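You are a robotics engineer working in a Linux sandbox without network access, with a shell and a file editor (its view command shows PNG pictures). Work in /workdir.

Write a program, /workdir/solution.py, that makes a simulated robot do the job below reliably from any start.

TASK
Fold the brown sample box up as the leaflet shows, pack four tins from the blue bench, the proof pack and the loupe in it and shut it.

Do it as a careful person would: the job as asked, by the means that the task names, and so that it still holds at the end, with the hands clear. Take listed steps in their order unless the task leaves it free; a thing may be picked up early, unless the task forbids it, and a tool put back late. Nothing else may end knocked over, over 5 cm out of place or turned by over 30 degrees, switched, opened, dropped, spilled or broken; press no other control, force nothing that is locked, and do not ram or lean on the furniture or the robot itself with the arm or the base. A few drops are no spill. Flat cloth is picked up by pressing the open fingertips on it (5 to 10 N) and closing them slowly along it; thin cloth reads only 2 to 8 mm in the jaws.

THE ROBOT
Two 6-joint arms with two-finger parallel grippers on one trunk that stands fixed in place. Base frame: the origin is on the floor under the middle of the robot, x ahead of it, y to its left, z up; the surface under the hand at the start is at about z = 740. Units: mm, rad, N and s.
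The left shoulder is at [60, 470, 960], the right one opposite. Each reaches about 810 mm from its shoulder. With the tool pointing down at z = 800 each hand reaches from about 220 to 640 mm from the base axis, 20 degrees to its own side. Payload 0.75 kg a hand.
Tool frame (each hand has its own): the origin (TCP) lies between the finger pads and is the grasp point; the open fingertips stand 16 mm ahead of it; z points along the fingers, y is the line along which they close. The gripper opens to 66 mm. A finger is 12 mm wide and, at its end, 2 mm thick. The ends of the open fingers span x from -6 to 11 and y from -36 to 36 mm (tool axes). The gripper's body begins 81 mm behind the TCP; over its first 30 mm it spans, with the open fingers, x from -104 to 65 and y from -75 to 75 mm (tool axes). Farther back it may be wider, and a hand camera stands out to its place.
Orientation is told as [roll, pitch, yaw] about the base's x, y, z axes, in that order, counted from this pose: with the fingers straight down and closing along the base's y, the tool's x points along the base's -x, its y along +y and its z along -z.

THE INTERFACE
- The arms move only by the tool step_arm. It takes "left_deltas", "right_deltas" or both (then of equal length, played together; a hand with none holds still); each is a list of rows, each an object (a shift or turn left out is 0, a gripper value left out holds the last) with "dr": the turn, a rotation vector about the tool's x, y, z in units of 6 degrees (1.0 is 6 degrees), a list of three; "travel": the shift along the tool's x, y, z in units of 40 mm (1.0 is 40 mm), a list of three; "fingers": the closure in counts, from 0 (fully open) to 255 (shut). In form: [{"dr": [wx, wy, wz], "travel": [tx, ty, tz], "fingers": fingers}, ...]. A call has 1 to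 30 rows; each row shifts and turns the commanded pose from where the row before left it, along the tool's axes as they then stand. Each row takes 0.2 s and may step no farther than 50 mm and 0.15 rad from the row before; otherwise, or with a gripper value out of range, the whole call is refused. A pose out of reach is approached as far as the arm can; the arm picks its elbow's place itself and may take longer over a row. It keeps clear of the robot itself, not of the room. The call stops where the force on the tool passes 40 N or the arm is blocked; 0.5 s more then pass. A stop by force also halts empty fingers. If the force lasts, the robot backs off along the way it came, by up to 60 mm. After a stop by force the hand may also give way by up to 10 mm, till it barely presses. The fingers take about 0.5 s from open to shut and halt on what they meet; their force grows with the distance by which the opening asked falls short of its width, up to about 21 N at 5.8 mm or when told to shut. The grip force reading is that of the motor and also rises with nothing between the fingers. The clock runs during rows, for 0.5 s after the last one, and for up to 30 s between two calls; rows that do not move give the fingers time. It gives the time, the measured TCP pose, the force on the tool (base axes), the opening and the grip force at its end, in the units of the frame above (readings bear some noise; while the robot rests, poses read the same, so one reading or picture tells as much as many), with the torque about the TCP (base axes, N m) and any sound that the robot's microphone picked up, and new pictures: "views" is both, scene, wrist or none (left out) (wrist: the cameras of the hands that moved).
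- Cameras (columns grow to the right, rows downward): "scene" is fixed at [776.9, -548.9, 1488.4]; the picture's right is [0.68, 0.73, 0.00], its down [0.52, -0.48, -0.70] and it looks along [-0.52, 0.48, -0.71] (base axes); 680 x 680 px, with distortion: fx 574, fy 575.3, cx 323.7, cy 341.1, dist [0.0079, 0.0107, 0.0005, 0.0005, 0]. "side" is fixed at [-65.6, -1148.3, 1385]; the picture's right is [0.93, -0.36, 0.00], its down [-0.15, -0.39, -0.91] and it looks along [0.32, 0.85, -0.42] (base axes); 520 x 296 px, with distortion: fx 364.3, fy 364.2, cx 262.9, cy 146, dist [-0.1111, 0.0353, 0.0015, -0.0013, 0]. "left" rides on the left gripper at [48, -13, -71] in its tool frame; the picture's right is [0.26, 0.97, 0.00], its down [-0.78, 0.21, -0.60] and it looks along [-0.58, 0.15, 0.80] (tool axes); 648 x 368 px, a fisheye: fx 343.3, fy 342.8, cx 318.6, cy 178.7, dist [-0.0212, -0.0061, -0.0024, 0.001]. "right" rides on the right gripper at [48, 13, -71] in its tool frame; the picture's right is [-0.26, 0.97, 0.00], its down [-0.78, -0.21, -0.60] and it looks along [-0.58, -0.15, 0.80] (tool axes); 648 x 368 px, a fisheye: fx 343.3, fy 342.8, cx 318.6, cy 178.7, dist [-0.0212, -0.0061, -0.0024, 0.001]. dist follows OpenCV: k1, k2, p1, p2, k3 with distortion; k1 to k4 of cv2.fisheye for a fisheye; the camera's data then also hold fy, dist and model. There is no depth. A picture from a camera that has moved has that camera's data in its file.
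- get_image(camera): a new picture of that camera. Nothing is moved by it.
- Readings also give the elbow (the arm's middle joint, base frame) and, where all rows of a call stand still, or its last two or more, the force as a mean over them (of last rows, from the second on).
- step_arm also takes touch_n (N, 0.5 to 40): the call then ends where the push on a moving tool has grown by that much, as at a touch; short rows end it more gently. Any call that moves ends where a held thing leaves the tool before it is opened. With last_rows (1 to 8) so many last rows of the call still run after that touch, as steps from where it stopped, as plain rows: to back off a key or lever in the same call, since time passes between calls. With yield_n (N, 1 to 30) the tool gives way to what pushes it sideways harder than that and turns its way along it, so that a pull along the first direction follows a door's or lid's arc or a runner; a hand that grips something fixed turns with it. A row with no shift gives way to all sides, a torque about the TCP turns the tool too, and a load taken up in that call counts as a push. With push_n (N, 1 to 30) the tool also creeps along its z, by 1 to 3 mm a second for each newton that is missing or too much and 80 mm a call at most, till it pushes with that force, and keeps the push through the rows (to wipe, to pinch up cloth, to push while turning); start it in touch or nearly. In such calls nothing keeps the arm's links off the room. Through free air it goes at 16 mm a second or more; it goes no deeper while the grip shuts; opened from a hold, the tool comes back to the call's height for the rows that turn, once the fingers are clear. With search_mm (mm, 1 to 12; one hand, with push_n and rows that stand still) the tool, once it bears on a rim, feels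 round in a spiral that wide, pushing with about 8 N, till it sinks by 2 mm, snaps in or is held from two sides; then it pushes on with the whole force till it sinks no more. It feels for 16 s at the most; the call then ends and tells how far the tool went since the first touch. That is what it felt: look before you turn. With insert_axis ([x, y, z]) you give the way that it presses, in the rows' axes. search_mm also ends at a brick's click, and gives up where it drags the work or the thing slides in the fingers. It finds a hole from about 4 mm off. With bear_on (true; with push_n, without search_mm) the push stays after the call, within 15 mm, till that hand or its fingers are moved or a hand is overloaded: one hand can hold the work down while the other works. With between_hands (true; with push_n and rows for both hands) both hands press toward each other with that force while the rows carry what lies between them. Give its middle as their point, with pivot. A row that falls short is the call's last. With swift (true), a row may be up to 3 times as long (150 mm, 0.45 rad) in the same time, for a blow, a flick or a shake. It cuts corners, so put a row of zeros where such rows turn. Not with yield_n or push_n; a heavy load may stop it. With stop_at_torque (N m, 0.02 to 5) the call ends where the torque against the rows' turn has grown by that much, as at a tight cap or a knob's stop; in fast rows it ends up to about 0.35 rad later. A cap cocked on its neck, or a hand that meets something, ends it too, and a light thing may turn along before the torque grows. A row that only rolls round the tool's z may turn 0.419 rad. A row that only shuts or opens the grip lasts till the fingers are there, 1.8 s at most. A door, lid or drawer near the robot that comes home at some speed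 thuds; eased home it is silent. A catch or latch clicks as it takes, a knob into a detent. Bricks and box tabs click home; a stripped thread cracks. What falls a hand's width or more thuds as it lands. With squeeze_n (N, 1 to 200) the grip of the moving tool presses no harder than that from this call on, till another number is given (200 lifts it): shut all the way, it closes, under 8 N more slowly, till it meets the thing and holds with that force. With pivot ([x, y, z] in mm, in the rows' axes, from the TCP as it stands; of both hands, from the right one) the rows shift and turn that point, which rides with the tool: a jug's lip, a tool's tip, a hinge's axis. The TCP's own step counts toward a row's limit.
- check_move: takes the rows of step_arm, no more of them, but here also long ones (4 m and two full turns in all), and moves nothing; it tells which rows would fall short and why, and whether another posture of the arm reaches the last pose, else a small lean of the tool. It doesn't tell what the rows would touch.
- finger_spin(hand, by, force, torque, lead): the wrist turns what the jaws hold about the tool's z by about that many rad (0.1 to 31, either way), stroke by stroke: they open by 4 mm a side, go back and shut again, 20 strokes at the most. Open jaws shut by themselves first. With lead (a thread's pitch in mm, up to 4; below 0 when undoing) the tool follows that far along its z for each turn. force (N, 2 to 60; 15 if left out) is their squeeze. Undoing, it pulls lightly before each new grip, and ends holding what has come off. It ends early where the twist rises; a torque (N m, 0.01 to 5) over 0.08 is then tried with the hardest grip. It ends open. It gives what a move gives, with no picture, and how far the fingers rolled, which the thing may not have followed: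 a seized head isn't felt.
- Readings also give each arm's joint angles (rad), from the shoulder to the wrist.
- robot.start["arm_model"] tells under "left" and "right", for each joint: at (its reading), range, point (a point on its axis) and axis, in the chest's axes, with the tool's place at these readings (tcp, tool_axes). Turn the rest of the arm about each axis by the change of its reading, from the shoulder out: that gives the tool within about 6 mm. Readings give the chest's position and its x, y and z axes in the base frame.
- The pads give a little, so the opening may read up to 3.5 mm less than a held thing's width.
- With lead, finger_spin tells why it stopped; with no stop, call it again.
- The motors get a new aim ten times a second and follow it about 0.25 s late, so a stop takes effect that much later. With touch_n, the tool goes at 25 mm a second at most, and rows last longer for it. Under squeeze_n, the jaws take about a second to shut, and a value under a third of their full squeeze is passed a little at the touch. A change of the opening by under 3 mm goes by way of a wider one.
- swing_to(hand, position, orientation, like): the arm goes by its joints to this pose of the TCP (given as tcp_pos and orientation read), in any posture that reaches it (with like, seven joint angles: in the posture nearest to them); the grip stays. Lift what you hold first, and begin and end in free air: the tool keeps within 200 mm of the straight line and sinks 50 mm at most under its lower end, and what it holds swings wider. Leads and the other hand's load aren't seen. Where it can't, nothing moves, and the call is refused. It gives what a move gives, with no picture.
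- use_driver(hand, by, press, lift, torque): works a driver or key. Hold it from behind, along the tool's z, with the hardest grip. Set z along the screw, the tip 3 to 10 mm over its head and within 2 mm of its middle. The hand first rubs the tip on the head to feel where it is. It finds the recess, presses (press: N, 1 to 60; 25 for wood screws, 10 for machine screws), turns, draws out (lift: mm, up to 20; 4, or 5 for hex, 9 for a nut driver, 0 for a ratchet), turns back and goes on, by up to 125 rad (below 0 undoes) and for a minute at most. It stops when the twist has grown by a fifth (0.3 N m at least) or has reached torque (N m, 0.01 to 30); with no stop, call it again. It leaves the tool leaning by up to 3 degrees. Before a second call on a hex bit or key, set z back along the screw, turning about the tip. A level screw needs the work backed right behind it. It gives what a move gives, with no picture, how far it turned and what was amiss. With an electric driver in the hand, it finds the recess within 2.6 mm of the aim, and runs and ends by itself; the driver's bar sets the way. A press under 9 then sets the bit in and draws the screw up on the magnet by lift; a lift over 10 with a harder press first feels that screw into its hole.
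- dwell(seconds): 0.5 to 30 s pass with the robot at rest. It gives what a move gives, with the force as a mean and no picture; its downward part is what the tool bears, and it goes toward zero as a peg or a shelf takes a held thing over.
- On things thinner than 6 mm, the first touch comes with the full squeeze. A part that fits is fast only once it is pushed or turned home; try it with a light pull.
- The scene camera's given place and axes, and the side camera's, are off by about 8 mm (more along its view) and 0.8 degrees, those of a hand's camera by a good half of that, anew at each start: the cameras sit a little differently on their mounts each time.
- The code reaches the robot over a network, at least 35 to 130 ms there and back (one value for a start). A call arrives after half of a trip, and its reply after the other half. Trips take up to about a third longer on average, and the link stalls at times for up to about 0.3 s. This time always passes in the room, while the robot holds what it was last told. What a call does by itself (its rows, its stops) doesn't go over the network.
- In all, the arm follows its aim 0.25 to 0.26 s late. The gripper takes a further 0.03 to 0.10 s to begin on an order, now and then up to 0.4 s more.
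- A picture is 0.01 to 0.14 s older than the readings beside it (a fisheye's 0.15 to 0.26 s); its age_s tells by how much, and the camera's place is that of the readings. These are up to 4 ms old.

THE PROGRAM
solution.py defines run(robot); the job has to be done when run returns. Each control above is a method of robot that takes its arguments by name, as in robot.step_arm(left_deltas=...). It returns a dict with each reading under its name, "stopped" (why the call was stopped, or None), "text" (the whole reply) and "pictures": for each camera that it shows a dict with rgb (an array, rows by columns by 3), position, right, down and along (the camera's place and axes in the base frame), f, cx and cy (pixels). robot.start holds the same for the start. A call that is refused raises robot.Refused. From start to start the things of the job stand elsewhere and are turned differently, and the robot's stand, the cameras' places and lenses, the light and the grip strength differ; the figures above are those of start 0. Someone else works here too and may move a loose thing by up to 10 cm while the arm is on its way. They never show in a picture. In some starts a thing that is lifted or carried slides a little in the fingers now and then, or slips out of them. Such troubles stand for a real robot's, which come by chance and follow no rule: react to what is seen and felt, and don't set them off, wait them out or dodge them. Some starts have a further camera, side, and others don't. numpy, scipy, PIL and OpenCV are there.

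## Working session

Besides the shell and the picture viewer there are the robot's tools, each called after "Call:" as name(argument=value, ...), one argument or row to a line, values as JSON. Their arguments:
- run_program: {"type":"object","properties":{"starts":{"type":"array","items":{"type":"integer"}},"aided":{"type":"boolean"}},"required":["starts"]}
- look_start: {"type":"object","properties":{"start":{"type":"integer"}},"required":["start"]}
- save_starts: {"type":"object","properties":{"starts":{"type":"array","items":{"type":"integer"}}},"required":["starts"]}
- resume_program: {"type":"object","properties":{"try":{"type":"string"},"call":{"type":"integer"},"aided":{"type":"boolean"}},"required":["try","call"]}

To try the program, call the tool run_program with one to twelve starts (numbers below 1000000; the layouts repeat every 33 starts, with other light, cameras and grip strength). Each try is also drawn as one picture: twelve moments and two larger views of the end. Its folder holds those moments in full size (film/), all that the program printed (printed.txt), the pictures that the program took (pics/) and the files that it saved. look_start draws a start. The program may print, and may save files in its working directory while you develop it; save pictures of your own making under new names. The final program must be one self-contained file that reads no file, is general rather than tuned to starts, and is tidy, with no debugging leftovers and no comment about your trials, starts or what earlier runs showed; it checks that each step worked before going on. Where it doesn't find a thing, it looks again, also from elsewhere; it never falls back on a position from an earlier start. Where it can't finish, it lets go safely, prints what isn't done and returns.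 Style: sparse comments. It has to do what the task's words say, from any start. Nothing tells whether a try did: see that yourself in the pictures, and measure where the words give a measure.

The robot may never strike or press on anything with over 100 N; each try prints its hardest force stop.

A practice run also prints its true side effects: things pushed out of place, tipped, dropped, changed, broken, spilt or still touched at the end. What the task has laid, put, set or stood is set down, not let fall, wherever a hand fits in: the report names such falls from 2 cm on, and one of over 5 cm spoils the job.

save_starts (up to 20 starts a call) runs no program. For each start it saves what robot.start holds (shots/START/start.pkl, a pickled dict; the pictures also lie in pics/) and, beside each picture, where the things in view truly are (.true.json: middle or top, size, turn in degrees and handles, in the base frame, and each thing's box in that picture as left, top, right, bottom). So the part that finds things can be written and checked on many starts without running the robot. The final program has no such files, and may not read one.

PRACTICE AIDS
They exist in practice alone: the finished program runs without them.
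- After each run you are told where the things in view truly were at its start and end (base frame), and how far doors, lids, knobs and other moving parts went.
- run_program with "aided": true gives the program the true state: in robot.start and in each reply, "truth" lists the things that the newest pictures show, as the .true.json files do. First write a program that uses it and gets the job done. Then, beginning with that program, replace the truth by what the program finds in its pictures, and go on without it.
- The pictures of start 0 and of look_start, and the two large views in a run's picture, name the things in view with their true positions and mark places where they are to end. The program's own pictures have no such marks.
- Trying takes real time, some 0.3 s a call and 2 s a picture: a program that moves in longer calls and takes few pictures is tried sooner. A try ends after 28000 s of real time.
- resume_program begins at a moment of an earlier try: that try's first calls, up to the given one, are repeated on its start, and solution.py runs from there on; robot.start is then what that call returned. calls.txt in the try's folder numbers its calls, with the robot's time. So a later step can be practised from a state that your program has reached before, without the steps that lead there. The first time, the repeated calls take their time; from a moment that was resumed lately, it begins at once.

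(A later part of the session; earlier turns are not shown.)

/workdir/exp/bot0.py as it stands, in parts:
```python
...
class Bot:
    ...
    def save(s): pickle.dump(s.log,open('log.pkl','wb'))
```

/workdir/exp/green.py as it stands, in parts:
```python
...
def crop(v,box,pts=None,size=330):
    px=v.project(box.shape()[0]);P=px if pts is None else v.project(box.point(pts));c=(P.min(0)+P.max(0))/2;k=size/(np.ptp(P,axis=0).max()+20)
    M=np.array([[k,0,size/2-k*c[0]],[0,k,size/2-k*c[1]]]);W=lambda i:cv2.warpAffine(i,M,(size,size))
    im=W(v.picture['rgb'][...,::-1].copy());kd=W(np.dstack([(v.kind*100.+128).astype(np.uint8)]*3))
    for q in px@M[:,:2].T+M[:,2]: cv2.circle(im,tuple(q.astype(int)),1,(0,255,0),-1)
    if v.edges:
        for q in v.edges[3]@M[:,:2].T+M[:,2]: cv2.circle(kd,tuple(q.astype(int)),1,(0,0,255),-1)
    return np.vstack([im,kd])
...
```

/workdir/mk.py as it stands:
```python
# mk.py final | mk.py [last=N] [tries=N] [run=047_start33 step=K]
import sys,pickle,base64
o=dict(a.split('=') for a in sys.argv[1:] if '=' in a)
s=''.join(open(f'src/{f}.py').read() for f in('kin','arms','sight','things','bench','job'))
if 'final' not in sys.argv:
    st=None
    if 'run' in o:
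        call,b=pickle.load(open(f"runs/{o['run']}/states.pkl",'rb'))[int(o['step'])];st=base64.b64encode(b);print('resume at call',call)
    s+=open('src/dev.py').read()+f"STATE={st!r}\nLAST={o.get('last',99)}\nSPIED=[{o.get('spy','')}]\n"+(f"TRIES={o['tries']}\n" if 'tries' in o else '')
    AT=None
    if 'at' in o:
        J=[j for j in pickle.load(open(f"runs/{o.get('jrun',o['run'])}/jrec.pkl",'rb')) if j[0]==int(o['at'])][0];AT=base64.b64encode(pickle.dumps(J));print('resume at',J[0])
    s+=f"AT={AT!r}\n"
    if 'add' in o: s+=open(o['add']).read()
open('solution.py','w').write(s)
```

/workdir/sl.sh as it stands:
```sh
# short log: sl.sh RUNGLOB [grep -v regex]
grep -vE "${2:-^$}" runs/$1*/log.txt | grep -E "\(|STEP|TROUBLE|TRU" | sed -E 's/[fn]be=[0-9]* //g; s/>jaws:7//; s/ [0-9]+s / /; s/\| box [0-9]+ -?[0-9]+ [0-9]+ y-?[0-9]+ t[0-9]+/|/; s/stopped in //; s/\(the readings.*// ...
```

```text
truly, parts that move: brown sample box lid turns from 90 (shut) to 0 (open) degrees: 0 at the start, -8.5 to 92.5 on the way, 92.5 at the end; brown sample box lid flap turns from 90 (shut) to 0 (open) degrees: 0 at the start, -25.8 to 129.8 on the way, 87.8 at the end; brown sample box right lid wing turns from 90 (shut) to 0 (open) degrees: 0 at the start, -0.1 to 135 on the way, 87.3 at the end; brown sample box left lid wing turns from 90 (shut) to 0 (open) degrees: 0 at the start, 0 to 135 on the way, 87.5 at the end; brown sample box back wall turns from 90 (shut) to 0 (open) degrees: -0 at the start, -0.6 to 90.6 on the way, 90 at the end; brown sample box inner wall turns from 90 (shut) to 0 (open) degrees: 0 at the start, 0 to 109.9 on the way, 88.8 at the end; brown sample box wall top turns from 90 (shut) to 0 (open) degrees: -0 at the start, -0 to 96.7 on the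 way, 90.3 at the end; brown sample box front wall turns from 90 (shut) to 0 (open) degrees: -0 at the start, -0 to 90.5 on the way, 89.3 at the end
The box is folded, packed and shut.

start 3327: the program ran to its end; ended at 1158 s after 534 calls; force stops 0; side effects: none; picture: runs/085_start3327/film.png
truly, at the start (base frame, mm): brown sample box middle [423.0, 84.0, 741.0], turned 0.0 degrees; tin middle [604.0, -103.0, 749.0], turned 104.0 degrees; brown sample box inside top [423.0, 85.0, 743.0], turned 0.0 degrees; tin middle [374.0, -194.0, 749.0], turned 58.0 degrees; tin middle [420.0, 426.0, 749.0], turned 139.0 degrees; tin middle [580.0, 398.0, 749.0], turned -49.0 degrees; proof pack middle [489.0, -158.0, 749.0], turned 63.0 degrees; loupe middle [578.0, 505.0, 749.0], turned 180.0 degrees; brown sample box lid middle [425.0, 287.0, 741.0], turned to 0.0 degrees (shut 90.0, open 0.0); brown sample box right lid wing middle [534.0, 289.0, 741.0], turned to 0.0 degrees (shut 90.0, open 0.0); brown sample box lid flap middle [425.0, 381.0, 741.0], turned to 0.0 degrees (shut 90.0, open 0.0); brown sample box back wall middle [424.0, 188.0, 741.0], turned to -0.0 degrees (shut 90.0, open 0.0); brown sample box left front ear middle [304.0, -22.0, 741.0], turned to -0.0 degrees (shut 90.0, open 0.0); brown sample box front wall middle [423.0, -21.0, 741.0], turned to -0.0 degrees (shut 90.0, open 0.0); brown sample box wall top middle [422.0, -47.0, 741.0], turned to -0.0 degrees (shut 90.0, open 0.0); brown sample box left lid wing middle [315.0, 290.0, 741.0], turned to 0.0 degrees (shut 90.0, open 0.0)
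truly, at the end (base frame, mm): brown sample box middle [416.0, -9.0, 741.0], turned 2.0 degrees; tin middle [358.0, -35.0, 752.0], turned 58.0 degrees; brown sample box inside top [415.0, -8.0, 743.0], turned 2.0 degrees; tin middle [475.0, -32.0, 752.0], turned 66.0 degrees; tin middle [414.0, 29.0, 752.0], turned 86.0 degrees; tin middle [366.0, 28.0, 752.0], turned -70.0 degrees; proof pack middle [417.0, -33.0, 752.0], turned 92.0 degrees; loupe middle [460.0, 26.0, 752.0], turned -136.0 degrees; brown sample box wall top middle [418.0, -88.0, 787.0], turned to 90.1 degrees (shut 90.0, open 0.0); brown sample box left front ear middle [351.0, -90.0, 763.0], turned to 89.6 degrees (shut 90.0, open 0.0); brown sample box front wall middle [419.0, -91.0, 764.0], turned to 89.4 degrees (shut 90.0, open 0.0); brown sample box inner wall middle [418.0, -84.0, 764.0], turned to 89.0 degrees (shut 90.0, open 0.0); brown sample box back wall middle [412.0, 73.0, 764.0], turned to 88.4 degrees (shut 90.0, open 0.0); brown sample box left back ear middle [342.0, 66.0, 763.0], turned to 90.0 degrees (shut 90.0, open 0.0); brown sample box lid flap middle [418.0, -80.0, 762.0], turned to 85.9 degrees (shut 90.0, open 0.0); brown sample box right front ear middle [487.0, -85.0, 764.0], turned to 89.6 degrees (shut 90.0, open 0.0)
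truly, parts that move: brown sample box lid turns from 90 (shut) to 0 (open) degrees: 0 at the start, -7.9 to 94 on the way, 94 at the end; brown sample box right lid wing turns from 90 (shut) to 0 (open) degrees: 0 at the start, 0 to 135.1 on the way, 87 at the end; brown sample box lid flap turns from 90 (shut) to 0 (open) degrees: 0 at the start, -29 to 130 on the way, 85.9 at the end; brown sample box back wall turns from 90 (shut) to 0 (open) degrees: -0 at the start, -1.6 to 90.6 on the way, 88.4 at the end; brown sample box left front ear turns from 90 (shut) to 0 (open) degrees: -0 at the start, -29.5 to 108.4 on the way, 89.6 at the end; brown sample box front wall turns from 90 (shut) to 0 (open) degrees: -0 at the start, -0 to 90.5 on the way, 89.4 at the end; brown sample box wall top turns from 90 (shut) to 0 (open) degrees: -0 at the start, -0 to 97.3 on the way, 90.1 at the end; brown sample box left lid wing turns from 90 (shut) to 0 (open) degrees: 0 at the start, 0 to 135.2 on the way, 87.8 at the end
Attempt 1 to pack thing 6 of 6 failed: the loupe is gone from its place
The box is folded, packed and shut.

start 3330: the program ran to its end; ended at 1115 s after 536 calls; force stops 0; side effects: none; picture: runs/085_start3330/film.png
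truly, at the start (base frame, mm): brown sample box middle [350.0, -87.0, 741.0], turned -20.0 degrees; tin middle [528.0, 288.0, 749.0], turned -99.0 degrees; brown sample box inside top [350.0, -86.0, 743.0], turned -20.0 degrees; tin middle [381.0, 362.0, 749.0], turned -107.0 degrees; tin middle [535.0, -321.0, 749.0], turned 170.0 degrees; tin middle [287.0, -341.0, 749.0], turned 9.0 degrees; proof pack middle [397.0, -370.0, 749.0], turned 173.0 degrees; loupe middle [345.0, 274.0, 749.0], turned 163.0 degrees; brown sample box front wall middle [314.0, -185.0, 741.0], turned to -0.0 degrees (shut 90.0, open 0.0); brown sample box right front ear middle [425.0, -229.0, 741.0], turned to -0.0 degrees (shut 90.0, open 0.0); brown sample box right side middle [462.0, -128.0, 741.0], turned to 0.0 degrees (shut 90.0, open 0.0); brown sample box wall top middle [305.0, -209.0, 741.0], turned to -0.0 degrees (shut 90.0, open 0.0); brown sample box inner wall middle [296.0, -233.0, 741.0], turned to 0.0 degrees (shut 90.0, open 0.0); brown sample box left lid wing middle [318.0, 144.0, 741.0], turned to 0.0 degrees (shut 90.0, open 0.0); brown sample box left back ear middle [274.0, 51.0, 741.0], turned to 0.0 degrees (shut 90.0, open 0.0); brown sample box lid middle [420.0, 104.0, 741.0], turned to 0.0 degrees (shut 90.0, open 0.0)
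truly, at the end (base frame, mm): brown sample box middle [360.0, -25.0, 741.0], turned -3.0 degrees; tin middle [315.0, 11.0, 752.0], turned -97.0 degrees; brown sample box inside top [360.0, -23.0, 743.0], turned -3.0 degrees; tin middle [302.0, -45.0, 752.0], turned -15.0 degrees; tin middle [419.0, -51.0, 752.0], turned 158.0 degrees; tin middle [361.0, 5.0, 752.0], turned -168.0 degrees; proof pack middle [361.0, -47.0, 752.0], turned 176.0 degrees; loupe middle [410.0, 3.0, 752.0], turned -176.0 degrees; brown sample box wall top middle [355.0, -104.0, 786.0], turned to 90.9 degrees (shut 90.0, open 0.0); brown sample box front wall middle [355.0, -107.0, 764.0], turned to 89.4 degrees (shut 90.0, open 0.0); brown sample box inner wall middle [355.0, -100.0, 764.0], turned to 88.2 degrees (shut 90.0, open 0.0); brown sample box right front ear middle [423.0, -108.0, 764.0], turned to 89.6 degrees (shut 90.0, open 0.0); brown sample box lid flap middle [355.0, -96.0, 762.0], turned to 88.5 degrees (shut 90.0, open 0.0); brown sample box left front ear middle [287.0, -99.0, 764.0], turned to 89.6 degrees (shut 90.0, open 0.0); scrap tray middle [410.0, 475.0, 752.0], turned -93.0 degrees; brown sample box back wall middle [365.0, 56.0, 764.0], turned to 90.5 degrees (shut 90.0, open 0.0)
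truly, parts that move: brown sample box front wall turns from 90 (shut) to 0 (open) degrees: -0 at the start, -0 to 90.5 on the way, 89.4 at the end; brown sample box right front ear turns from 90 (shut) to 0 (open) degrees: -0 at the start, -13 to 107.5 on the way, 89.6 at the end; brown sample box right side turns from 90 (shut) to 0 (open) degrees: 0 at the start, 0 to 140.6 on the way, 89.5 at the end; brown sample box wall top turns from 90 (shut) to 0 (open) degrees: -0 at the start, -0 to 97.2 on the way, 90.9 at the end; brown sample box inner wall turns from 90 (shut) to 0 (open) degrees: 0 at the start, 0 to 110.5 on the way, 88.2 at the end; brown sample box left lid wing turns from 90 (shut) to 0 (open) degrees: 0 at the start, 0 to 135 on the way, 87.5 at the end; brown sample box left back ear turns from 90 (shut) to 0 (open) degrees: 0 at the start, -27.3 to 155 on the way, 90 at the end; brown sample box lid turns from 90 (shut) to 0 (open) degrees: 0 at the start, -8.7 to 91.8 on the way, 91.8 at the end
The box is folded, packed and shut.
```

```bash
cd /workdir; d=runs/085_start3321; sed -n 175,215p $d/calls.txt | cut -c1-150; ls $d/pics | grep png | tail -40 | tr '\n' ' '
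```

```text
175 395.9 s step_arm
176 399.9 s step_arm
177 403.2 s step_arm
178 404.6 s step_arm
179 406.1 s step_arm
180 407.1 s step_arm
181 410.1 s step_arm
182 411.9 s step_arm
183 412.9 s step_arm
184 416.4 s step_arm
185 418.4 s step_arm
186 419.2 s swing_to
187 420.0 s swing_to
188 421.2 s step_arm
189 425.8 s step_arm
190 427.6 s step_arm
191 428.4 s step_arm
192 429.2 s step_arm
193 430.3 s step_arm
194 432.1 s step_arm
195 434.5 s step_arm
196 435.9 s step_arm
197 437.5 s step_arm
198 438.4 s step_arm
199 441.6 s step_arm
200 443.4 s step_arm
201 444.4 s step_arm
202 448.0 s step_arm
203 450.0 s step_arm
204 450.8 s swing_to
205 451.6 s swing_to
206 452.7 s step_arm
207 457.1 s step_arm
208 458.9 s step_arm
209 459.7 s step_arm
210 460.4 s step_arm
211 461.2 s step_arm
212 462.4 s step_arm
213 464.2 s step_arm
214 466.6 s step_arm
215 468.0 s step_arm
026_right.png 028_right.png 029_left.png 029_right.png 029_scene.png 030_left.png 030_right.png 032_left.png 032_right.png 032_scene.png 033_left.png 033_right.png 036_left.png 109_left.png 109_right.png 109_scene.png 131_right.png 131_scene.png 145_left.png 145_right.png 145_scene.png 168_left.png 168_right.png 168_scene.png 188_right.png 188_scene.png 207_left.png 207_scene.png 219_left.png 219_right.png 219_scene.png 238_left.png 238_right.png 238_scene.png 258_left.png 258_right.png 258_scene.png 275_left.png 275_right.png 275_scene.png 
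```

View /workdir/runs/085_start3321/film.png

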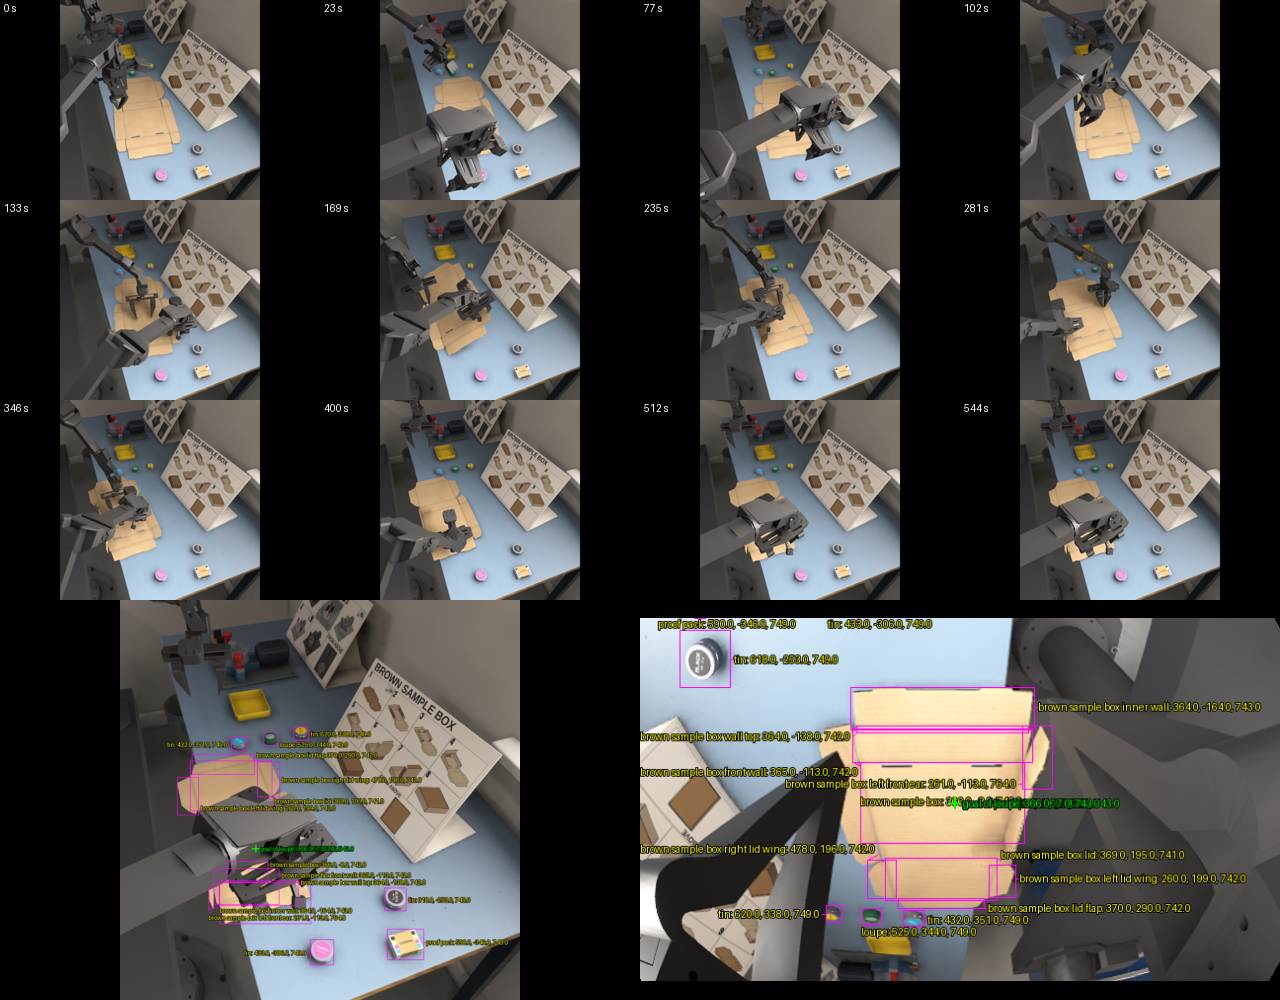

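```bash
cd /workdir && python3 - <<'EOF'
from PIL import Image,ImageDraw
d='runs/085_start3321/pics/';W=Image.new('RGB',(1296,900))
for i,(f,b) in enumerate((('207_left',(162,40,486,265)),('219_left',(162,40,486,265)),('219_right',(162,70,486,295)),('207_scene',(130,330,454,555)))):
    im=Image.open(d+f+'.png').convert('RGB').crop(b).resize((648,450),Image.LANCZOS);ImageDraw.Draw(im).text((4,4),f,fill='red');W.paste(im,(i%2*648,i//2*450))
W.save('view/c.png')
EOF
```

```text
(no output)
```

View /workdir/view/c.png

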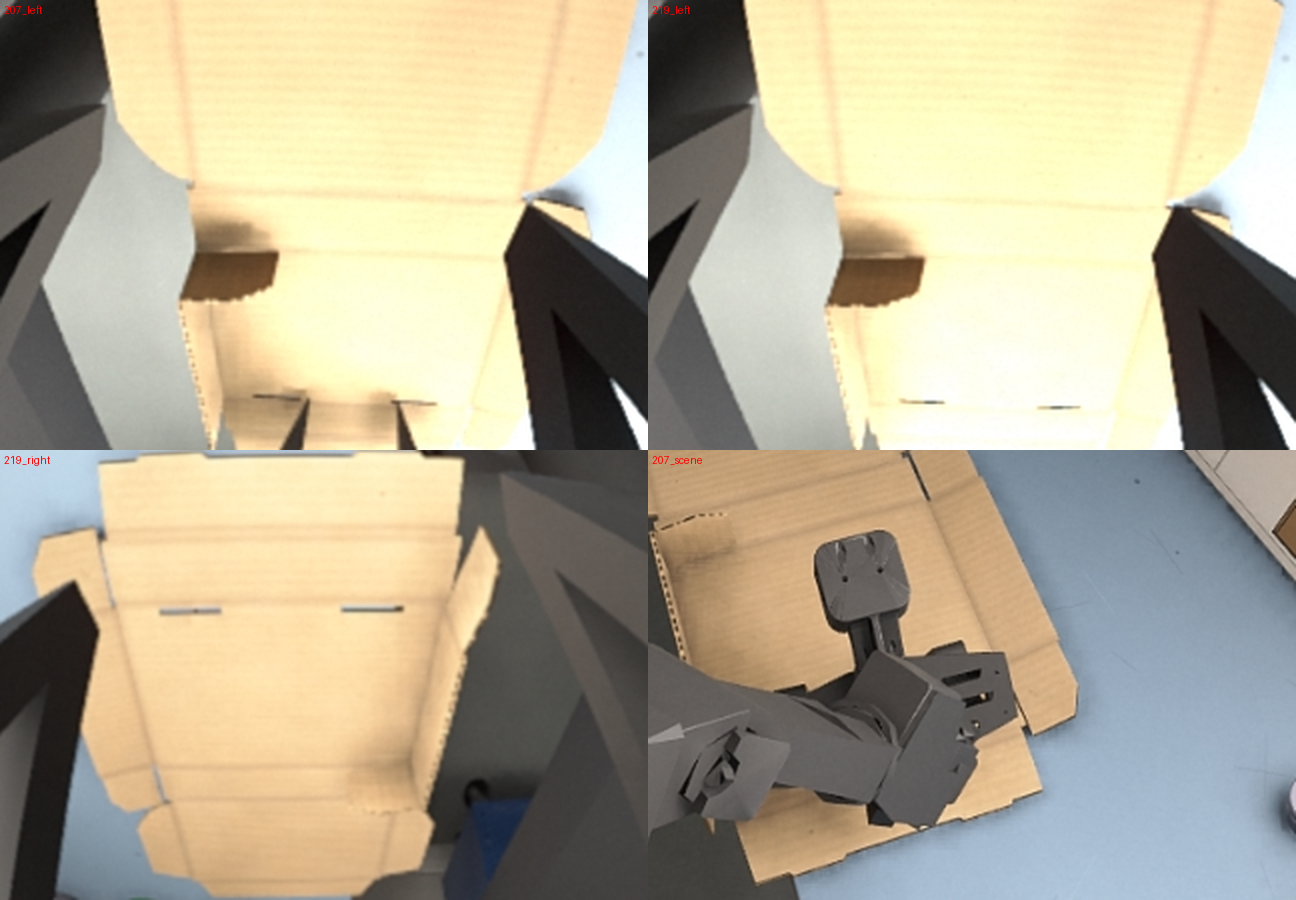

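```bash
cd /workdir && python3 - <<'EOF'
from PIL import Image,ImageDraw
d='runs/085_start3321/pics/';W=Image.new('RGB',(1296,900))
for i,(f,b) in enumerate((('168_right',(162,60,486,285)),('168_left',(162,60,486,285)),('188_right',(162,60,486,285)),('188_scene',(130,290,454,515)))):
    im=Image.open(d+f+'.png').convert('RGB').crop(b).resize((648,450),Image.LANCZOS);ImageDraw.Draw(im).text((4,4),f,fill='red');W.paste(im,(i%2*648,i//2*450))
W.resize((972,675)).save('view/c.png')
EOF
python3 mk.py last=4 spy=3; sed -n '/^class Box/,$p' src/sight.py | sed -n '1,290p'
```

```text
class Box:
    """Where the box lies (x, y, yaw) and how far each crease is folded."""

    def __init__(self, place):
        self.folds = Unknown(np.full(len(NAMES), 1e-4))
        self.lay(place)

    def lay(self, place):
        self.place = Unknown([30, 30, 0.15], place)

    def point(self, at):
        centre, turn = self.frame
        return centre + np.asarray(at, float) @ turn.T

    def pose(self, point, R, tip=TIP):
        R = self.frame[1] @ R
        return self.point(point) - R @ tip, R

    @property
    def frame(self):
        return np.r_[self.place.value[:2], BENCH], rot(Z * self.place.value[2])

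    def __getitem__(self, name):
        return np.degrees(self.folds.value[NAMES.index(name)])

    def expect(self, name, degrees, spread):
        i = NAMES.index(name)
        self.folds.value[i] = self.folds.expected[i] = np.radians(degrees)
        self.folds.spread[i] = np.radians(spread)

    def shape(self):
        """Rim points with their outward and face normals, and each crease's point and axis."""
        centre, turn = self.frame
        frames, creases = {None: (centre + Z * CARD / 2, turn)}, []
        for (name, (parent, at, out, _)), angle in zip(PANELS.items(), self.folds.value):
            (p, R), at, axis = frames[parent], np.r_[at, 0.0], np.cross(out, Z)
            folded = R @ rot(axis * angle)
            frames[name] = (p + R @ at - folded @ at, folded)
            creases.append((p + R @ at, R @ axis))
        p, R = (np.array([frames[name][k] for name in NAMES])[RIM_PANEL] for k in (0, 1))
        return (p + np.einsum('nij,nj->ni', R, RIM_POINT), np.einsum('nij,nj->ni', R, RIM_OUT), R[:, :, 2],
                np.array(creases))


class Camera:
    def __init__(self, joints=None):
        self.joints = joints
        self.mount = Unknown([4, 4, 6] + [0.005] * 3 if joints else [12] * 3 + [0.02] * 3)
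        self.card = np.array([0.45, 0.035, 190])


class View:
    """A picture, and where its camera truly stood."""

    def __init__(self, camera, picture, arm=None):
        self.camera, self.picture = camera, picture
        self.rgb = cv2.GaussianBlur(np.asarray(picture['rgb'], np.uint8), (0, 0), 0.7)
        self.given = (np.array(picture['position'], float),
                      Rot.from_matrix(np.c_[picture['right'], picture['down'], picture['along']]).as_matrix())
        self.hand = arm and (arm.name, arm.q + FLEX * gravity(arm.name, arm.q), arm.seen, chain(arm.name, arm.q)[0])
        self.slack = Unknown([0.5] * 3 + [0.002] * 3 if arm else [0.2] * 3 + [0.0004] * 3)
        self.opening = arm and arm.opening
        self.edges = self.tips = None
        self.place()
        self.colours()

    def place(self):
        p, R = self.given
        if self.hand:
            name, q, seen, modelled = self.hand
            tcp, axes, points, joints = chain(name, q + self.camera.joints.value)
            turn = axes @ seen[1].T
            self.tool = tcp + seen[0] - modelled, axes
            p, R = self.tool[0] + turn @ (p - seen[0]), turn @ R
            self.by_joints = np.r_[np.cross(joints, p - points).T, joints.T]
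        self.by_mount = np.kron(np.eye(2), R)
        shift = self.by_mount @ self.camera.mount.value + self.slack.value
        self.eye, self.axes = p + shift[:3], rot(shift[3:]) @ R

    def project(self, points):
        x, y, z = np.moveaxis((points - self.eye) @ self.axes, -1, 0)
        lens = self.picture
        k = lens.get('dist', np.zeros(5))
        if lens.get('model') == 'fisheye':
            r = np.hypot(x, y) + 1e-9
            t = np.arctan2(r, z)
            scale = t * np.polyval([k[3], k[2], k[1], k[0], 1], np.minimum(t * t, 1.7)) / r
            a, b = x * scale, y * scale
        else:
            x, y = np.clip(np.array([x, y]) / np.maximum(z, 1), -3, 3)
            r2 = np.minimum(x * x + y * y, 1.2)
            scale = np.polyval([k[4], k[1], k[0], 1], r2)
            a = x * scale + 2 * k[2] * x * y + k[3] * (r2 + 2 * x * x)
            b = y * scale + 2 * k[3] * x * y + k[2] * (r2 + 2 * y * y)
        return np.stack([lens['f'] * a + lens['cx'], lens.get('fy', lens['f']) * b + lens['cy']], -1)

    def tones(self):
        log = np.log(np.float32(self.rgb) + 4)
        return np.dstack([log[..., 0] - log[..., 2], log @ np.float32([-0.5, 1, -0.5]), self.rgb.max(-1)])

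    def card_tones(self, box=None):
        if box:
            tones = self.tones()[cv2.erode(self.silhouette(box), np.ones((7, 7))) * self.unhidden() > 0]
        else:
            tones = sample(self.tones() * self.unhidden()[..., None], self.project(grid(300, 560, -200, 300, 4, BENCH)))
        return tones[(tones[..., 0] > 0.16) & (tones[..., 0] < 0.9) & (tones[..., 2] > 80)]

    def colours(self):
        """Balance white on the card, and tell card (+1) from open background (-1) and from dark parts or glare (0)."""
        warm, green, bright = np.moveaxis(self.tones(), -1, 0)
        card = self.camera.card
        warm, green = warm - card[0], green - card[1]
        cast, tint = card[0] - 0.4, card[1] - 0.03
        self.gains = np.float32(np.exp([-cast / 2, -tint, cast / 2]))
        is_card = (warm > -0.17 - 0.12 * (bright > 250)) & (warm < 0.3) & (np.abs(green) < 0.09) & (bright > 35)
        is_open = (warm < -0.3) & (self.rgb[..., 0] < 243) & ((bright > 0.6 * card[2]) | (warm < -0.53) & (bright > 50))
        self.kind = np.int8((np.float32(is_card) - is_open) * self.unhidden())

    def unhidden(self):
        clear = np.pad(np.ones(np.subtract(self.rgb.shape[:2], 6), np.float32), 3)
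        for s in (-1, 1) if self.hand else ():
            finger = self.project(self.tool[0] + ((FINGER_HULL + Y * self.opening / 2) * [1, s, 1]) @ self.tool[1].T)
            cv2.fillConvexPoly(clear, cv2.convexHull(finger.astype(np.int32)), 0)
        return clear

    def silhouette(self, box):
        points, _, faces, _ = box.shape()
        mask = np.zeros(self.kind.shape, np.uint8)
        for side in (-1, 0, 1):
            pixels = np.round(self.project(points + faces * side * CARD / 2) * 8).astype(np.int32)
            for i in range(len(NAMES)):
                cv2.fillPoly(mask, [pixels[RIM_PANEL == i]], 1, shift=3)
        return mask

    def find_edges(self, box, reach):
        """Seek the card's edge across the outline that the box should show, so many pixels either way."""
        points, outs, faces, _ = box.shape()
        pixels = self.project(points)
        along = unit(self.project(points + np.cross(faces, outs)) - pixels)
        across = along[:, ::-1] * [1, -1]
        across *= np.sign(np.sum(across * (self.project(points + outs) - pixels), 1))[:, None]
        side = np.sign(np.sum(across * (self.project(points + faces) - pixels), 1)) * CARD / 2
        side[points[:, 2] + faces[:, 2] * side < BENCH + 0.5] = 0
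        pixels = self.project(points + faces * side[:, None])
        beyond = pixels[:, None] + across[:, None] * np.array([2.5, 4.5])[:, None]
        index = np.flatnonzero(outs.any(1) & (sample(self.silhouette(box), beyond).max(1) == 0))
        steps = np.arange(-reach - 3, reach + 3.1, 0.5)
        lines = pixels[index, None] + across[index, None] * steps[:, None]
        kind, warm = sample(self.kind, lines), sample(self.rgb @ (self.gains * np.int8([1, 0, -1])), lines)
        drop = warm[:, 5:-7] - warm[:, 7:-5]
        score = drop * (kind[:, :-12] > 0.7) * (kind[:, 12:] < -0.7) / (1 + (steps[6:-6] / reach) ** 2)
        best, rows = np.clip(score.argmax(1), 1, drop.shape[1] - 2), np.arange(len(index))
        before, peak, after = (drop[rows, best + d] for d in (-1, 0, 1))
        between = np.clip((after - before) / np.maximum(2 * peak - before - after, 1e-3), -1, 1)
        hits = pixels[index] + across[index] * (steps[6:-6][best] + 0.25 * between)[:, None]
        good = score[rows, best] > 4
        index = index[good]
        self.edges = box, index, side[index, None], hits[good], across[index], reach

    def term(self, calibrate):
        box, index, side, hits, across, reach = self.edges
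        points, _, faces, creases = box.shape()
        points = points[index] + faces[index] * side
        pixels = self.project(points)
        self.misses = np.sum((hits - pixels) * across, 1)
        weight = 0.4 / np.sqrt(1 + (self.misses / max(0.6, reach / 6)) ** 2) / max(1, reach / 6)
        slope = np.stack([np.sum((self.project(points + 0.1 * e) - pixels) * across, 1) for e in (X, Y, Z)], 1)
        slope *= 10 * weight[:, None]
        by_eye = -np.c_[slope, np.cross(points - self.eye, slope)]
        swing = np.cross(creases[:, 1], points[:, None] - creases[:, 0])
        slopes = {self.slack: by_eye, box.place: np.c_[slope[:, :2], np.cross(points - box.frame[0], slope)[:, 2]],
                  box.folds: np.sum(swing * slope[:, None], 2) * CARRIED_BY[RIM_PANEL[index]]}
        if calibrate:
            slopes[self.camera.mount] = by_eye @ self.by_mount
            if self.hand:
                slopes[self.camera.joints] = by_eye @ self.by_joints
        return self.misses * weight, slopes

    def find_fingers(self, others):
        """The open fingers are what stays dark in all pictures of this camera."""
        usual = np.percentile([view.rgb.max(-1) for view in others], 70, 0)
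        row, col = np.indices(usual.shape)
        self.tips = []
        for s in (-1, 1):
            tip, inner = self.project(self.tool[0] + (FINGER_SEEN * [1, s, 1]) @ self.tool[1].T)
            near = np.hypot(col - tip[0], row - tip[1]) < 30
            dark = np.argwhere(near & (usual <= np.percentile(usual[near], [3, 70]).mean()))[:, ::-1]
            self.tips.append(dark[np.argsort(dark @ (tip - inner))[-5:]].mean(0))

    def tip_term(self):
        points = self.tool[0] + (FINGER_SEEN[0] * [[1, -1, 1], [1, 1, 1]]) @ self.tool[1].T
        pixels = self.project(points)
        misses = (self.tips - pixels).ravel()
        weight = 0.8 / np.sqrt(1 + (misses / 4) ** 4)
        slope = np.stack([self.project(points + 0.1 * e) - pixels for e in (X, Y, Z)], -1) * 10
        by_eye = -np.dstack([slope, np.cross(points[:, None] - self.eye, slope)]).reshape(4, 6)
        return misses * weight, {self.camera.mount: by_eye @ self.by_mount * weight[:, None]}

    def agreement(self, box):
        """How much of the box's silhouette shows card, less what shows open background."""
        return np.sum(self.kind * self.silhouette(box))

    def discord(self, box):
        """Pixels in and just round the box's silhouette that speak against it, and for it."""
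        inside = self.silhouette(box)
        around = cv2.dilate(inside, np.ones((13, 13))) - cv2.dilate(inside, np.ones((5, 5)))
        within = cv2.erode(inside, np.ones((5, 5))) - cv2.erode(inside, np.ones((13, 13)))
        votes = np.r_[self.kind[within > 0], -self.kind[around > 0]]
        return np.array([np.sum(votes < 0), np.sum(votes > 0)])


def grid(x0, x1, y0, y1, cell, z):
    x, y = np.meshgrid(np.arange(x0, x1, cell), np.arange(y0, y1, cell))
    return np.dstack([x, y, np.full(x.shape, z)])


def sample(image, pixels):
    if not pixels.size:
        return np.zeros(pixels.shape[:2], np.float32)
    return cv2.remap(np.float32(image), np.float32(pixels), None, cv2.INTER_LINEAR)


def adjust(views, calibrate=False):
    for _ in range(2):
        solve([view.term(calibrate) for view in views] + [view.tip_term() for view in views if view.tips])
        for view in views:
            view.place()


def match(box, views, reaches, earlier=None):
    """Fit the box to new views; with a list of earlier ones, calibrate the cameras and arms on them all."""
    for reach in reaches:
        for view in views:
            view.find_edges(box, reach if view.hand else max(3, reach / 2))
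        adjust(views + (earlier or []), earlier is not None)


def align(view, seen, box):
    """Shift a view so that the blank, as seen in it, falls on the box."""
    centre, turn = box.frame[0], Z * (box.place.value[2] - seen[2])
    view.slack.value = np.r_[centre + rot(turn) @ (view.eye - np.r_[seen[:2], BENCH]) - view.eye, turn]
    view.place()


def search(box, views, turns, within=1000.0, cell=5.0):
    """Lay the box where its shadow best covers the card that the views show; gives the share covered."""
    plane, half = grid(-200, 1050, -750, 750, cell, BENCH + CARD), int(400 / cell)
    seen = [sample(view.kind, view.project(plane)) for view in views]
    best = -1, box.place.value.copy()
    allowed = np.linalg.norm(plane[half:-half, half:-half, :2] - best[1][:2], axis=-1) < within
    for yaw in best[1][2] + np.radians(turns):
        box.place.value[2], scores, total = yaw, 0, 1
        points = box.shape()[0]
        for view, kind in zip(views, seen):
            shadow = view.eye + (points - view.eye) * (BENCH + CARD - view.eye[2]) / (points[:, 2:] - view.eye[2])
            corners = np.round(((shadow[:, :2] - box.place.value[:2]) / cell + half) * 8).astype(np.int32)
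            mask = np.zeros((2 * half + 1,) * 2, np.float32)
            for i in range(len(NAMES)):
                cv2.fillPoly(mask, [corners[RIM_PANEL == i]], 1, shift=3)
            scores, total = scores + cv2.matchTemplate(kind, mask, cv2.TM_CCORR), total + mask.sum()
        _, score, _, (col, row) = cv2.minMaxLoc(np.where(allowed, scores / total, -1))
        if score > best[0]:
            best = score, np.r_[plane[row + half, col + half, :2], yaw]
    box.lay(best[1])
    return best[0]


def seek(box, views, creases):
    """Take the angles of the creases that suit the views best, or the likely ones where they cannot tell."""
    def suit(angles):
        for name, angle in zip(creases, angles):
            box.expect(name, angle, 6)
        return sum(view.agreement(box) for view in views) - 1.5 * sum(abs(a - b[0]) for a, b in zip(angles, choices))

    def refined(best):
        for i, angles in enumerate(choices):
            best = max([(*best[:i], angle, *best[i + 1:]) for angle in angles], key=suit)
        return best

    choices = [np.r_[likely, np.arange(low, high + 1, 8)] for likely, low, high in creases.values()]
    coarse = list(itertools.product(*[angles[::2] for angles in choices]))
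    suit(max(refined(coarse[0]), refined(max(coarse, key=suit)), key=suit))


def misfit(box, views):
    against, in_favour = sum(view.discord(box) for view in views)
    return (against + 50) / (against + in_favour + 50)


def blank_in(view, about):
```

View /workdir/view/c.png

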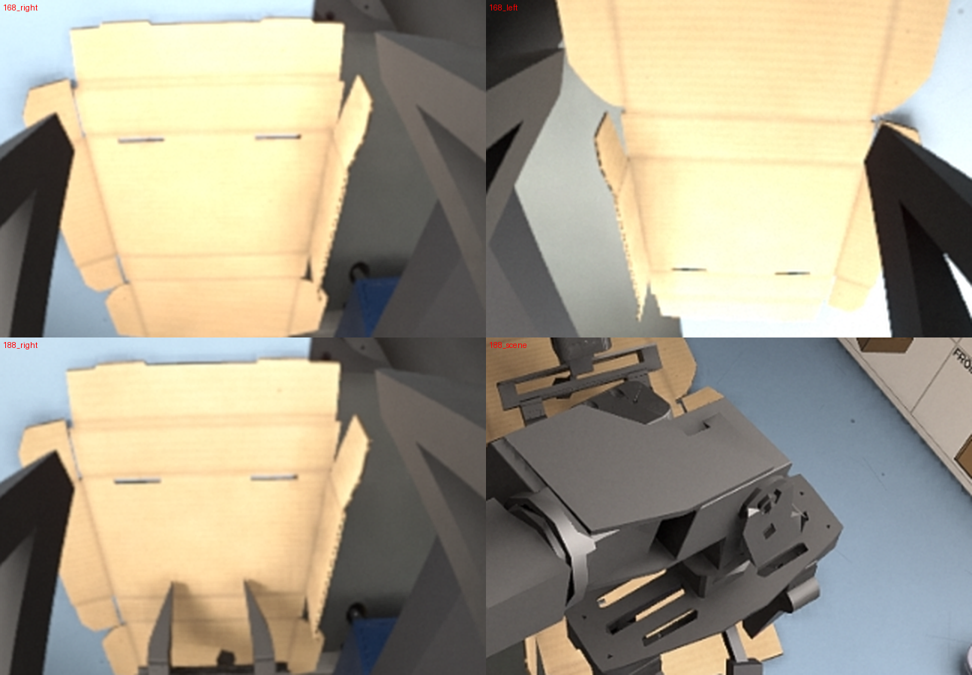

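Call:
run_program(
  starts=[3321],
  aided=true,
)

```text
start 3321: the program ran to its end; ended at 390 s after 173 calls; force stops 0; side effects: ink box is still touched; picture: runs/086_start3321/film.png
truly, at the start (base frame, mm): brown sample box middle [460.0, -37.0, 741.0], turned -10.0 degrees; tin middle [620.0, 338.0, 749.0], turned 77.0 degrees; brown sample box inside top [460.0, -36.0, 743.0], turned -10.0 degrees; tin middle [432.0, 351.0, 749.0], turned -55.0 degrees; tin middle [618.0, -253.0, 749.0], turned -117.0 degrees; tin middle [433.0, -306.0, 749.0], turned -42.0 degrees; proof pack middle [590.0, -346.0, 749.0], turned 175.0 degrees; loupe middle [500.0, 316.0, 749.0], turned 173.0 degrees; brown sample box left front ear middle [324.0, -122.0, 741.0], turned to -0.0 degrees (shut 90.0, open 0.0); brown sample box left side middle [342.0, -17.0, 741.0], turned to 0.0 degrees (shut 90.0, open 0.0); brown sample box front wall middle [442.0, -140.0, 741.0], turned to -0.0 degrees (shut 90.0, open 0.0); brown sample box wall top middle [437.0, -165.0, 741.0], turned to -0.0 degrees (shut 90.0, open 0.0); brown sample box inner wall middle [433.0, -190.0, 741.0], turned to 0.0 degrees (shut 90.0, open 0.0); brown sample box left back ear middle [360.0, 85.0, 741.0], turned to 0.0 degrees (shut 90.0, open 0.0); brown sample box left lid wing middle [388.0, 185.0, 741.0], turned to 0.0 degrees (shut 90.0, open 0.0); brown sample box back wall middle [478.0, 65.0, 741.0], turned to -0.0 degrees (shut 90.0, open 0.0)
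truly, at the end (base frame, mm): brown sample box middle [372.0, -6.0, 741.0], turned 1.0 degrees; tin middle [620.0, 338.0, 749.0], turned 77.0 degrees; brown sample box inside top [372.0, -4.0, 743.0], turned 1.0 degrees; tin middle [432.0, 351.0, 749.0], turned -55.0 degrees; tin middle [618.0, -253.0, 749.0], turned -117.0 degrees; tin middle [433.0, -306.0, 749.0], turned -42.0 degrees; proof pack middle [590.0, -346.0, 749.0], turned 175.0 degrees; loupe middle [527.0, 342.0, 749.0], turned 173.0 degrees; brown sample box back wall middle [371.0, 98.0, 742.0], turned to 1.2 degrees (shut 90.0, open 0.0); brown sample box left back ear middle [268.0, 96.0, 763.0], turned to -12.8 degrees (shut 90.0, open 0.0); brown sample box left side middle [274.0, -7.0, 764.0], turned to 86.9 degrees (shut 90.0, open 0.0); brown sample box right back ear middle [488.0, 99.0, 750.0], turned to 1.1 degrees (shut 90.0, open 0.0); brown sample box right side middle [490.0, -5.0, 749.0], turned to 20.7 degrees (shut 90.0, open 0.0); brown sample box lid middle [370.0, 197.0, 742.0], turned to -1.0 degrees (shut 90.0, open 0.0); brown sample box front wall middle [373.0, -110.0, 742.0], turned to -0.0 degrees (shut 90.0, open 0.0); brown sample box right lid wing middle [479.0, 201.0, 743.0], turned to 1.4 degrees (shut 90.0, open 0.0)
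truly, parts that move: brown sample box left front ear turns from 90 (shut) to 0 (open) degrees: -0 at the start, -27.9 to 1.2 on the way, -12.8 at the end; brown sample box left side turns from 90 (shut) to 0 (open) degrees: 0 at the start, 0 to 146.1 on the way, 86.9 at the end; brown sample box front wall turns from 90 (shut) to 0 (open) degrees: -0 at the start, -0 to 1.1 on the way, -0 at the end; brown sample box wall top turns from 90 (shut) to 0 (open) degrees: -0 at the start, -0 to -0 on the way, 0 at the end; brown sample box inner wall turns from 90 (shut) to 0 (open) degrees: 0 at the start, 0 to 0 on the way, -0 at the end; brown sample box left back ear turns from 90 (shut) to 0 (open) degrees: 0 at the start, -27.9 to 3.7 on the way, -12.8 at the end; brown sample box left lid wing turns from 90 (shut) to 0 (open) degrees: 0 at the start, 0 to 1.4 on the way, 1.3 at the end; brown sample box back wall turns from 90 (shut) to 0 (open) degrees: -0 at the start, -0.1 to 16.2 on the way, 1.2 at the end
END OK 390 s
```

```bash
cd /workdir; grep CAL runs/086_start3321/log.txt | cut -c1-200; sh sl.sh 086_start3321 "grab|pin:|let_go" | awk '/STEP 3/,0' | sed -E 's/ (nfe|ns|ffe)=[-0-9]+//g' | cut -c1-150; echo; for d in runs/079_*; do awk '/STEP 3/,/STEP 4/' $d/log.txt | grep -oE "raise_side:3[2-9] R\([^)]*\) e\([^)]*\)" | sed -E 's/raise_side:([0-9]+) R\([^)]*\)/\1/' | tr '\n' ' '; awk '/STEP 3/,/STEP 4/' $d/log.txt | grep TRU | grep -o " fs=[0-9]*" | tr '\n' ' '; echo; done
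```

```text
  CAL (0.4,-0.0,-0.4,1.3,-1.7,0.1) (-0.6,-0.3,-0.2,-0.4,2.0,-1.0) edge 298.0 box (455.7,-42.8,-10.9) box 460 -37 741 y-10 t0 
STEP 3 raise the far side call 121
124 haul:3>stand_by:2 L(-70,300,219) e(0.8,-0.1,-1.0) F(8,-4,-1) w65.6 | nbe=-13
130 raise_side:6>haul:7 R(-157,-35,20) e(3.1,-1.1,1.3) F(6,10,-0) w1.9 | nbe=-13
133 locate:2>look:2 R(-8,-280,219) e(0.6,0.8,0.5) F(8,5,-2) w65.9 |
  LOC (370.5,-12.5,-0.4) nbe=-11 mis 0.045 [139, 153, 123]
  TRU box 373 -8 742 y0 t0
147 bend_side:4>tip_box:4 R(-14,-35,162) e(-1.6,-1.9,-3.1) F(-16,-13,1) w1.9 | back=16 fs=48 fw=7
149 bend_side:7>tip_box:4 R(-72,-35,100) e(1.2,-1.5,-0.6) F(8,7,-5) w1.9 | back=7 fs=25 nbe=-13
152 bend_side:9>tip_box:4 R(-98,-35,20) e(0.8,0.4,0.2) F(2,1,6) w1.9 | fs=24 nbe=-13
155 locate:2>look:2 L(-13,302,219) e(1.4,0.0,-1.0) F(10,-4,1) w65.6 R(-8,-277,219) e(1.7,1.0,-0.6) F(1,2,-6) w65.9 |
  LOC (369.8,-11.2,-0.3) fs=40 nbe=-11 mis 0.049 [134, 143, 119]
  TRU box 372 -6 741 y1 t0
162 raise_side:29 R(106,-26,87) e(1.2,1.9,-2.8) F(-15,-12,1) w65.9 | fs=24 nbe=-13
163 raise_side:31 R(106,-26,27) e(0.4,1.2,-1.3) F(4,2,4) w65.9 | fs=22 nbe=-13
166 raise_side:33 R(97,-26,27) e(-12.1,6.6,-1.2) F(16,14,-7) w65.9 | fs=21 nbe=-13
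167 raise_side:34 R(75,-26,42) e(-22.6,14.1,0.4) F(14,13,-6) w65.9 | fs=21 nbe=-13
168 raise_side:35 R(58,-31,44) e(-20.4,9.8,-1.9) F(13,12,-6) w65.9 | fs=21 nbe=-13
169 raise_side:36 R(36,-31,31) e(-16.6,4.7,-5.4) F(12,11,-6) w65.9 | fs=21 nbe=-13
170 raise_side:37 R(36,-31,31) e(-26.5,7.2,-7.7) F(4,5,-3) w65.9 | fs=21 nbe=-13
172 raise_side:39 R(76,-31,88) e(0.0,-0.5,0.2) F(1,2,-7) w65.9 | fs=21 nbe=-13
173 locate:2>look:2 R(-9,-279,219) e(1.2,0.5,-0.6) F(9,5,0) w65.9 | fs=21 nbe=-13
  LOC (369.6,-11.2,-0.3) fbe=-4 fs=90 nbe=-4 mis 0.082 [80, 98]
  TRU box 372 -6 741 y1 t0 fs=21 nbe=-13

33 e(-0.6,2.5,3.5) 34 e(-4.2,2.4,0.3) 35 e(-5.3,3.8,0.2) 36 e(1.6,2.2,5.5) 37 e(-0.4,1.9,3.7) 39 e(0.2,0.1,-0.1)  fs=84 
33 e(0.7,1.0,3.6) 34 e(-2.9,0.7,3.1) 35 e(-5.5,2.8,2.4) 36 e(0.6,2.4,6.5) 37 e(-1.4,2.2,5.2) 39 e(1.2,-0.9,0.4)  fs=84 
33 e(0.2,-1.2,1.7) 34 e(-2.4,-1.1,-0.3) 35 e(-4.2,0.5,-1.2) 36 e(3.7,-0.8,5.3) 37 e(1.3,-1.6,3.3) 39 e(0.9,-1.3,-1.9)  fs=85 
33 e(-0.6,3.6,5.1) 34 e(-5.0,3.7,2.8) 35 e(-5.9,4.5,3.0) 36 e(-0.6,3.1,7.3) 37 e(-3.2,2.5,5.1) 39 e(2.5,0.3,2.9)  fs=84 
33 e(-2.3,2.6,0.9) 34 e(-5.9,2.2,-2.1) 35 e(-4.8,3.5,0.5) 36 e(1.8,2.6,5.3) 37 e(-0.2,1.8,4.4) 39 e(2.4,0.2,0.4)  fs=84 
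33 e(-2.4,3.8,2.8) 34 e(-7.7,3.3,1.1) 35 e(-8.4,4.4,0.6) 36 e(-0.9,2.3,5.9) 37 e(-2.4,1.6,5.2) 39 e(-1.0,0.9,0.0)  fs=83 
33 e(-1.3,3.0,3.6) 34 e(-5.3,2.8,2.1) 35 e(-5.7,3.4,2.7) 36 e(-0.3,3.0,6.8) 37 e(-1.8,2.9,5.8) 39 e(1.0,3.2,2.1)  fs=83 
33 e(-0.4,2.1,5.1) 34 e(-3.6,1.7,3.2) 35 e(-6.9,4.6,1.1) 36 e(0.5,2.2,5.7) 37 e(-1.4,1.6,4.5) 39 e(2.2,-0.8,0.4)  fs=84 
33 e(-1.4,3.4,4.0) 34 e(-5.3,3.0,0.9) 35 e(-6.5,4.3,1.3) 36 e(0.7,3.0,6.9) 37 e(-1.4,2.4,5.2) 39 e(-0.3,2.3,3.0)  fs=83 
33 e(-3.0,1.8,1.8) 34 e(-4.6,1.7,-1.8) 35 e(-3.1,0.2,-2.7) 36 e(0.8,0.2,2.9) 37 e(-0.3,-0.3,2.6) 39 e(0.7,0.7,0.2)  fs=82 
```

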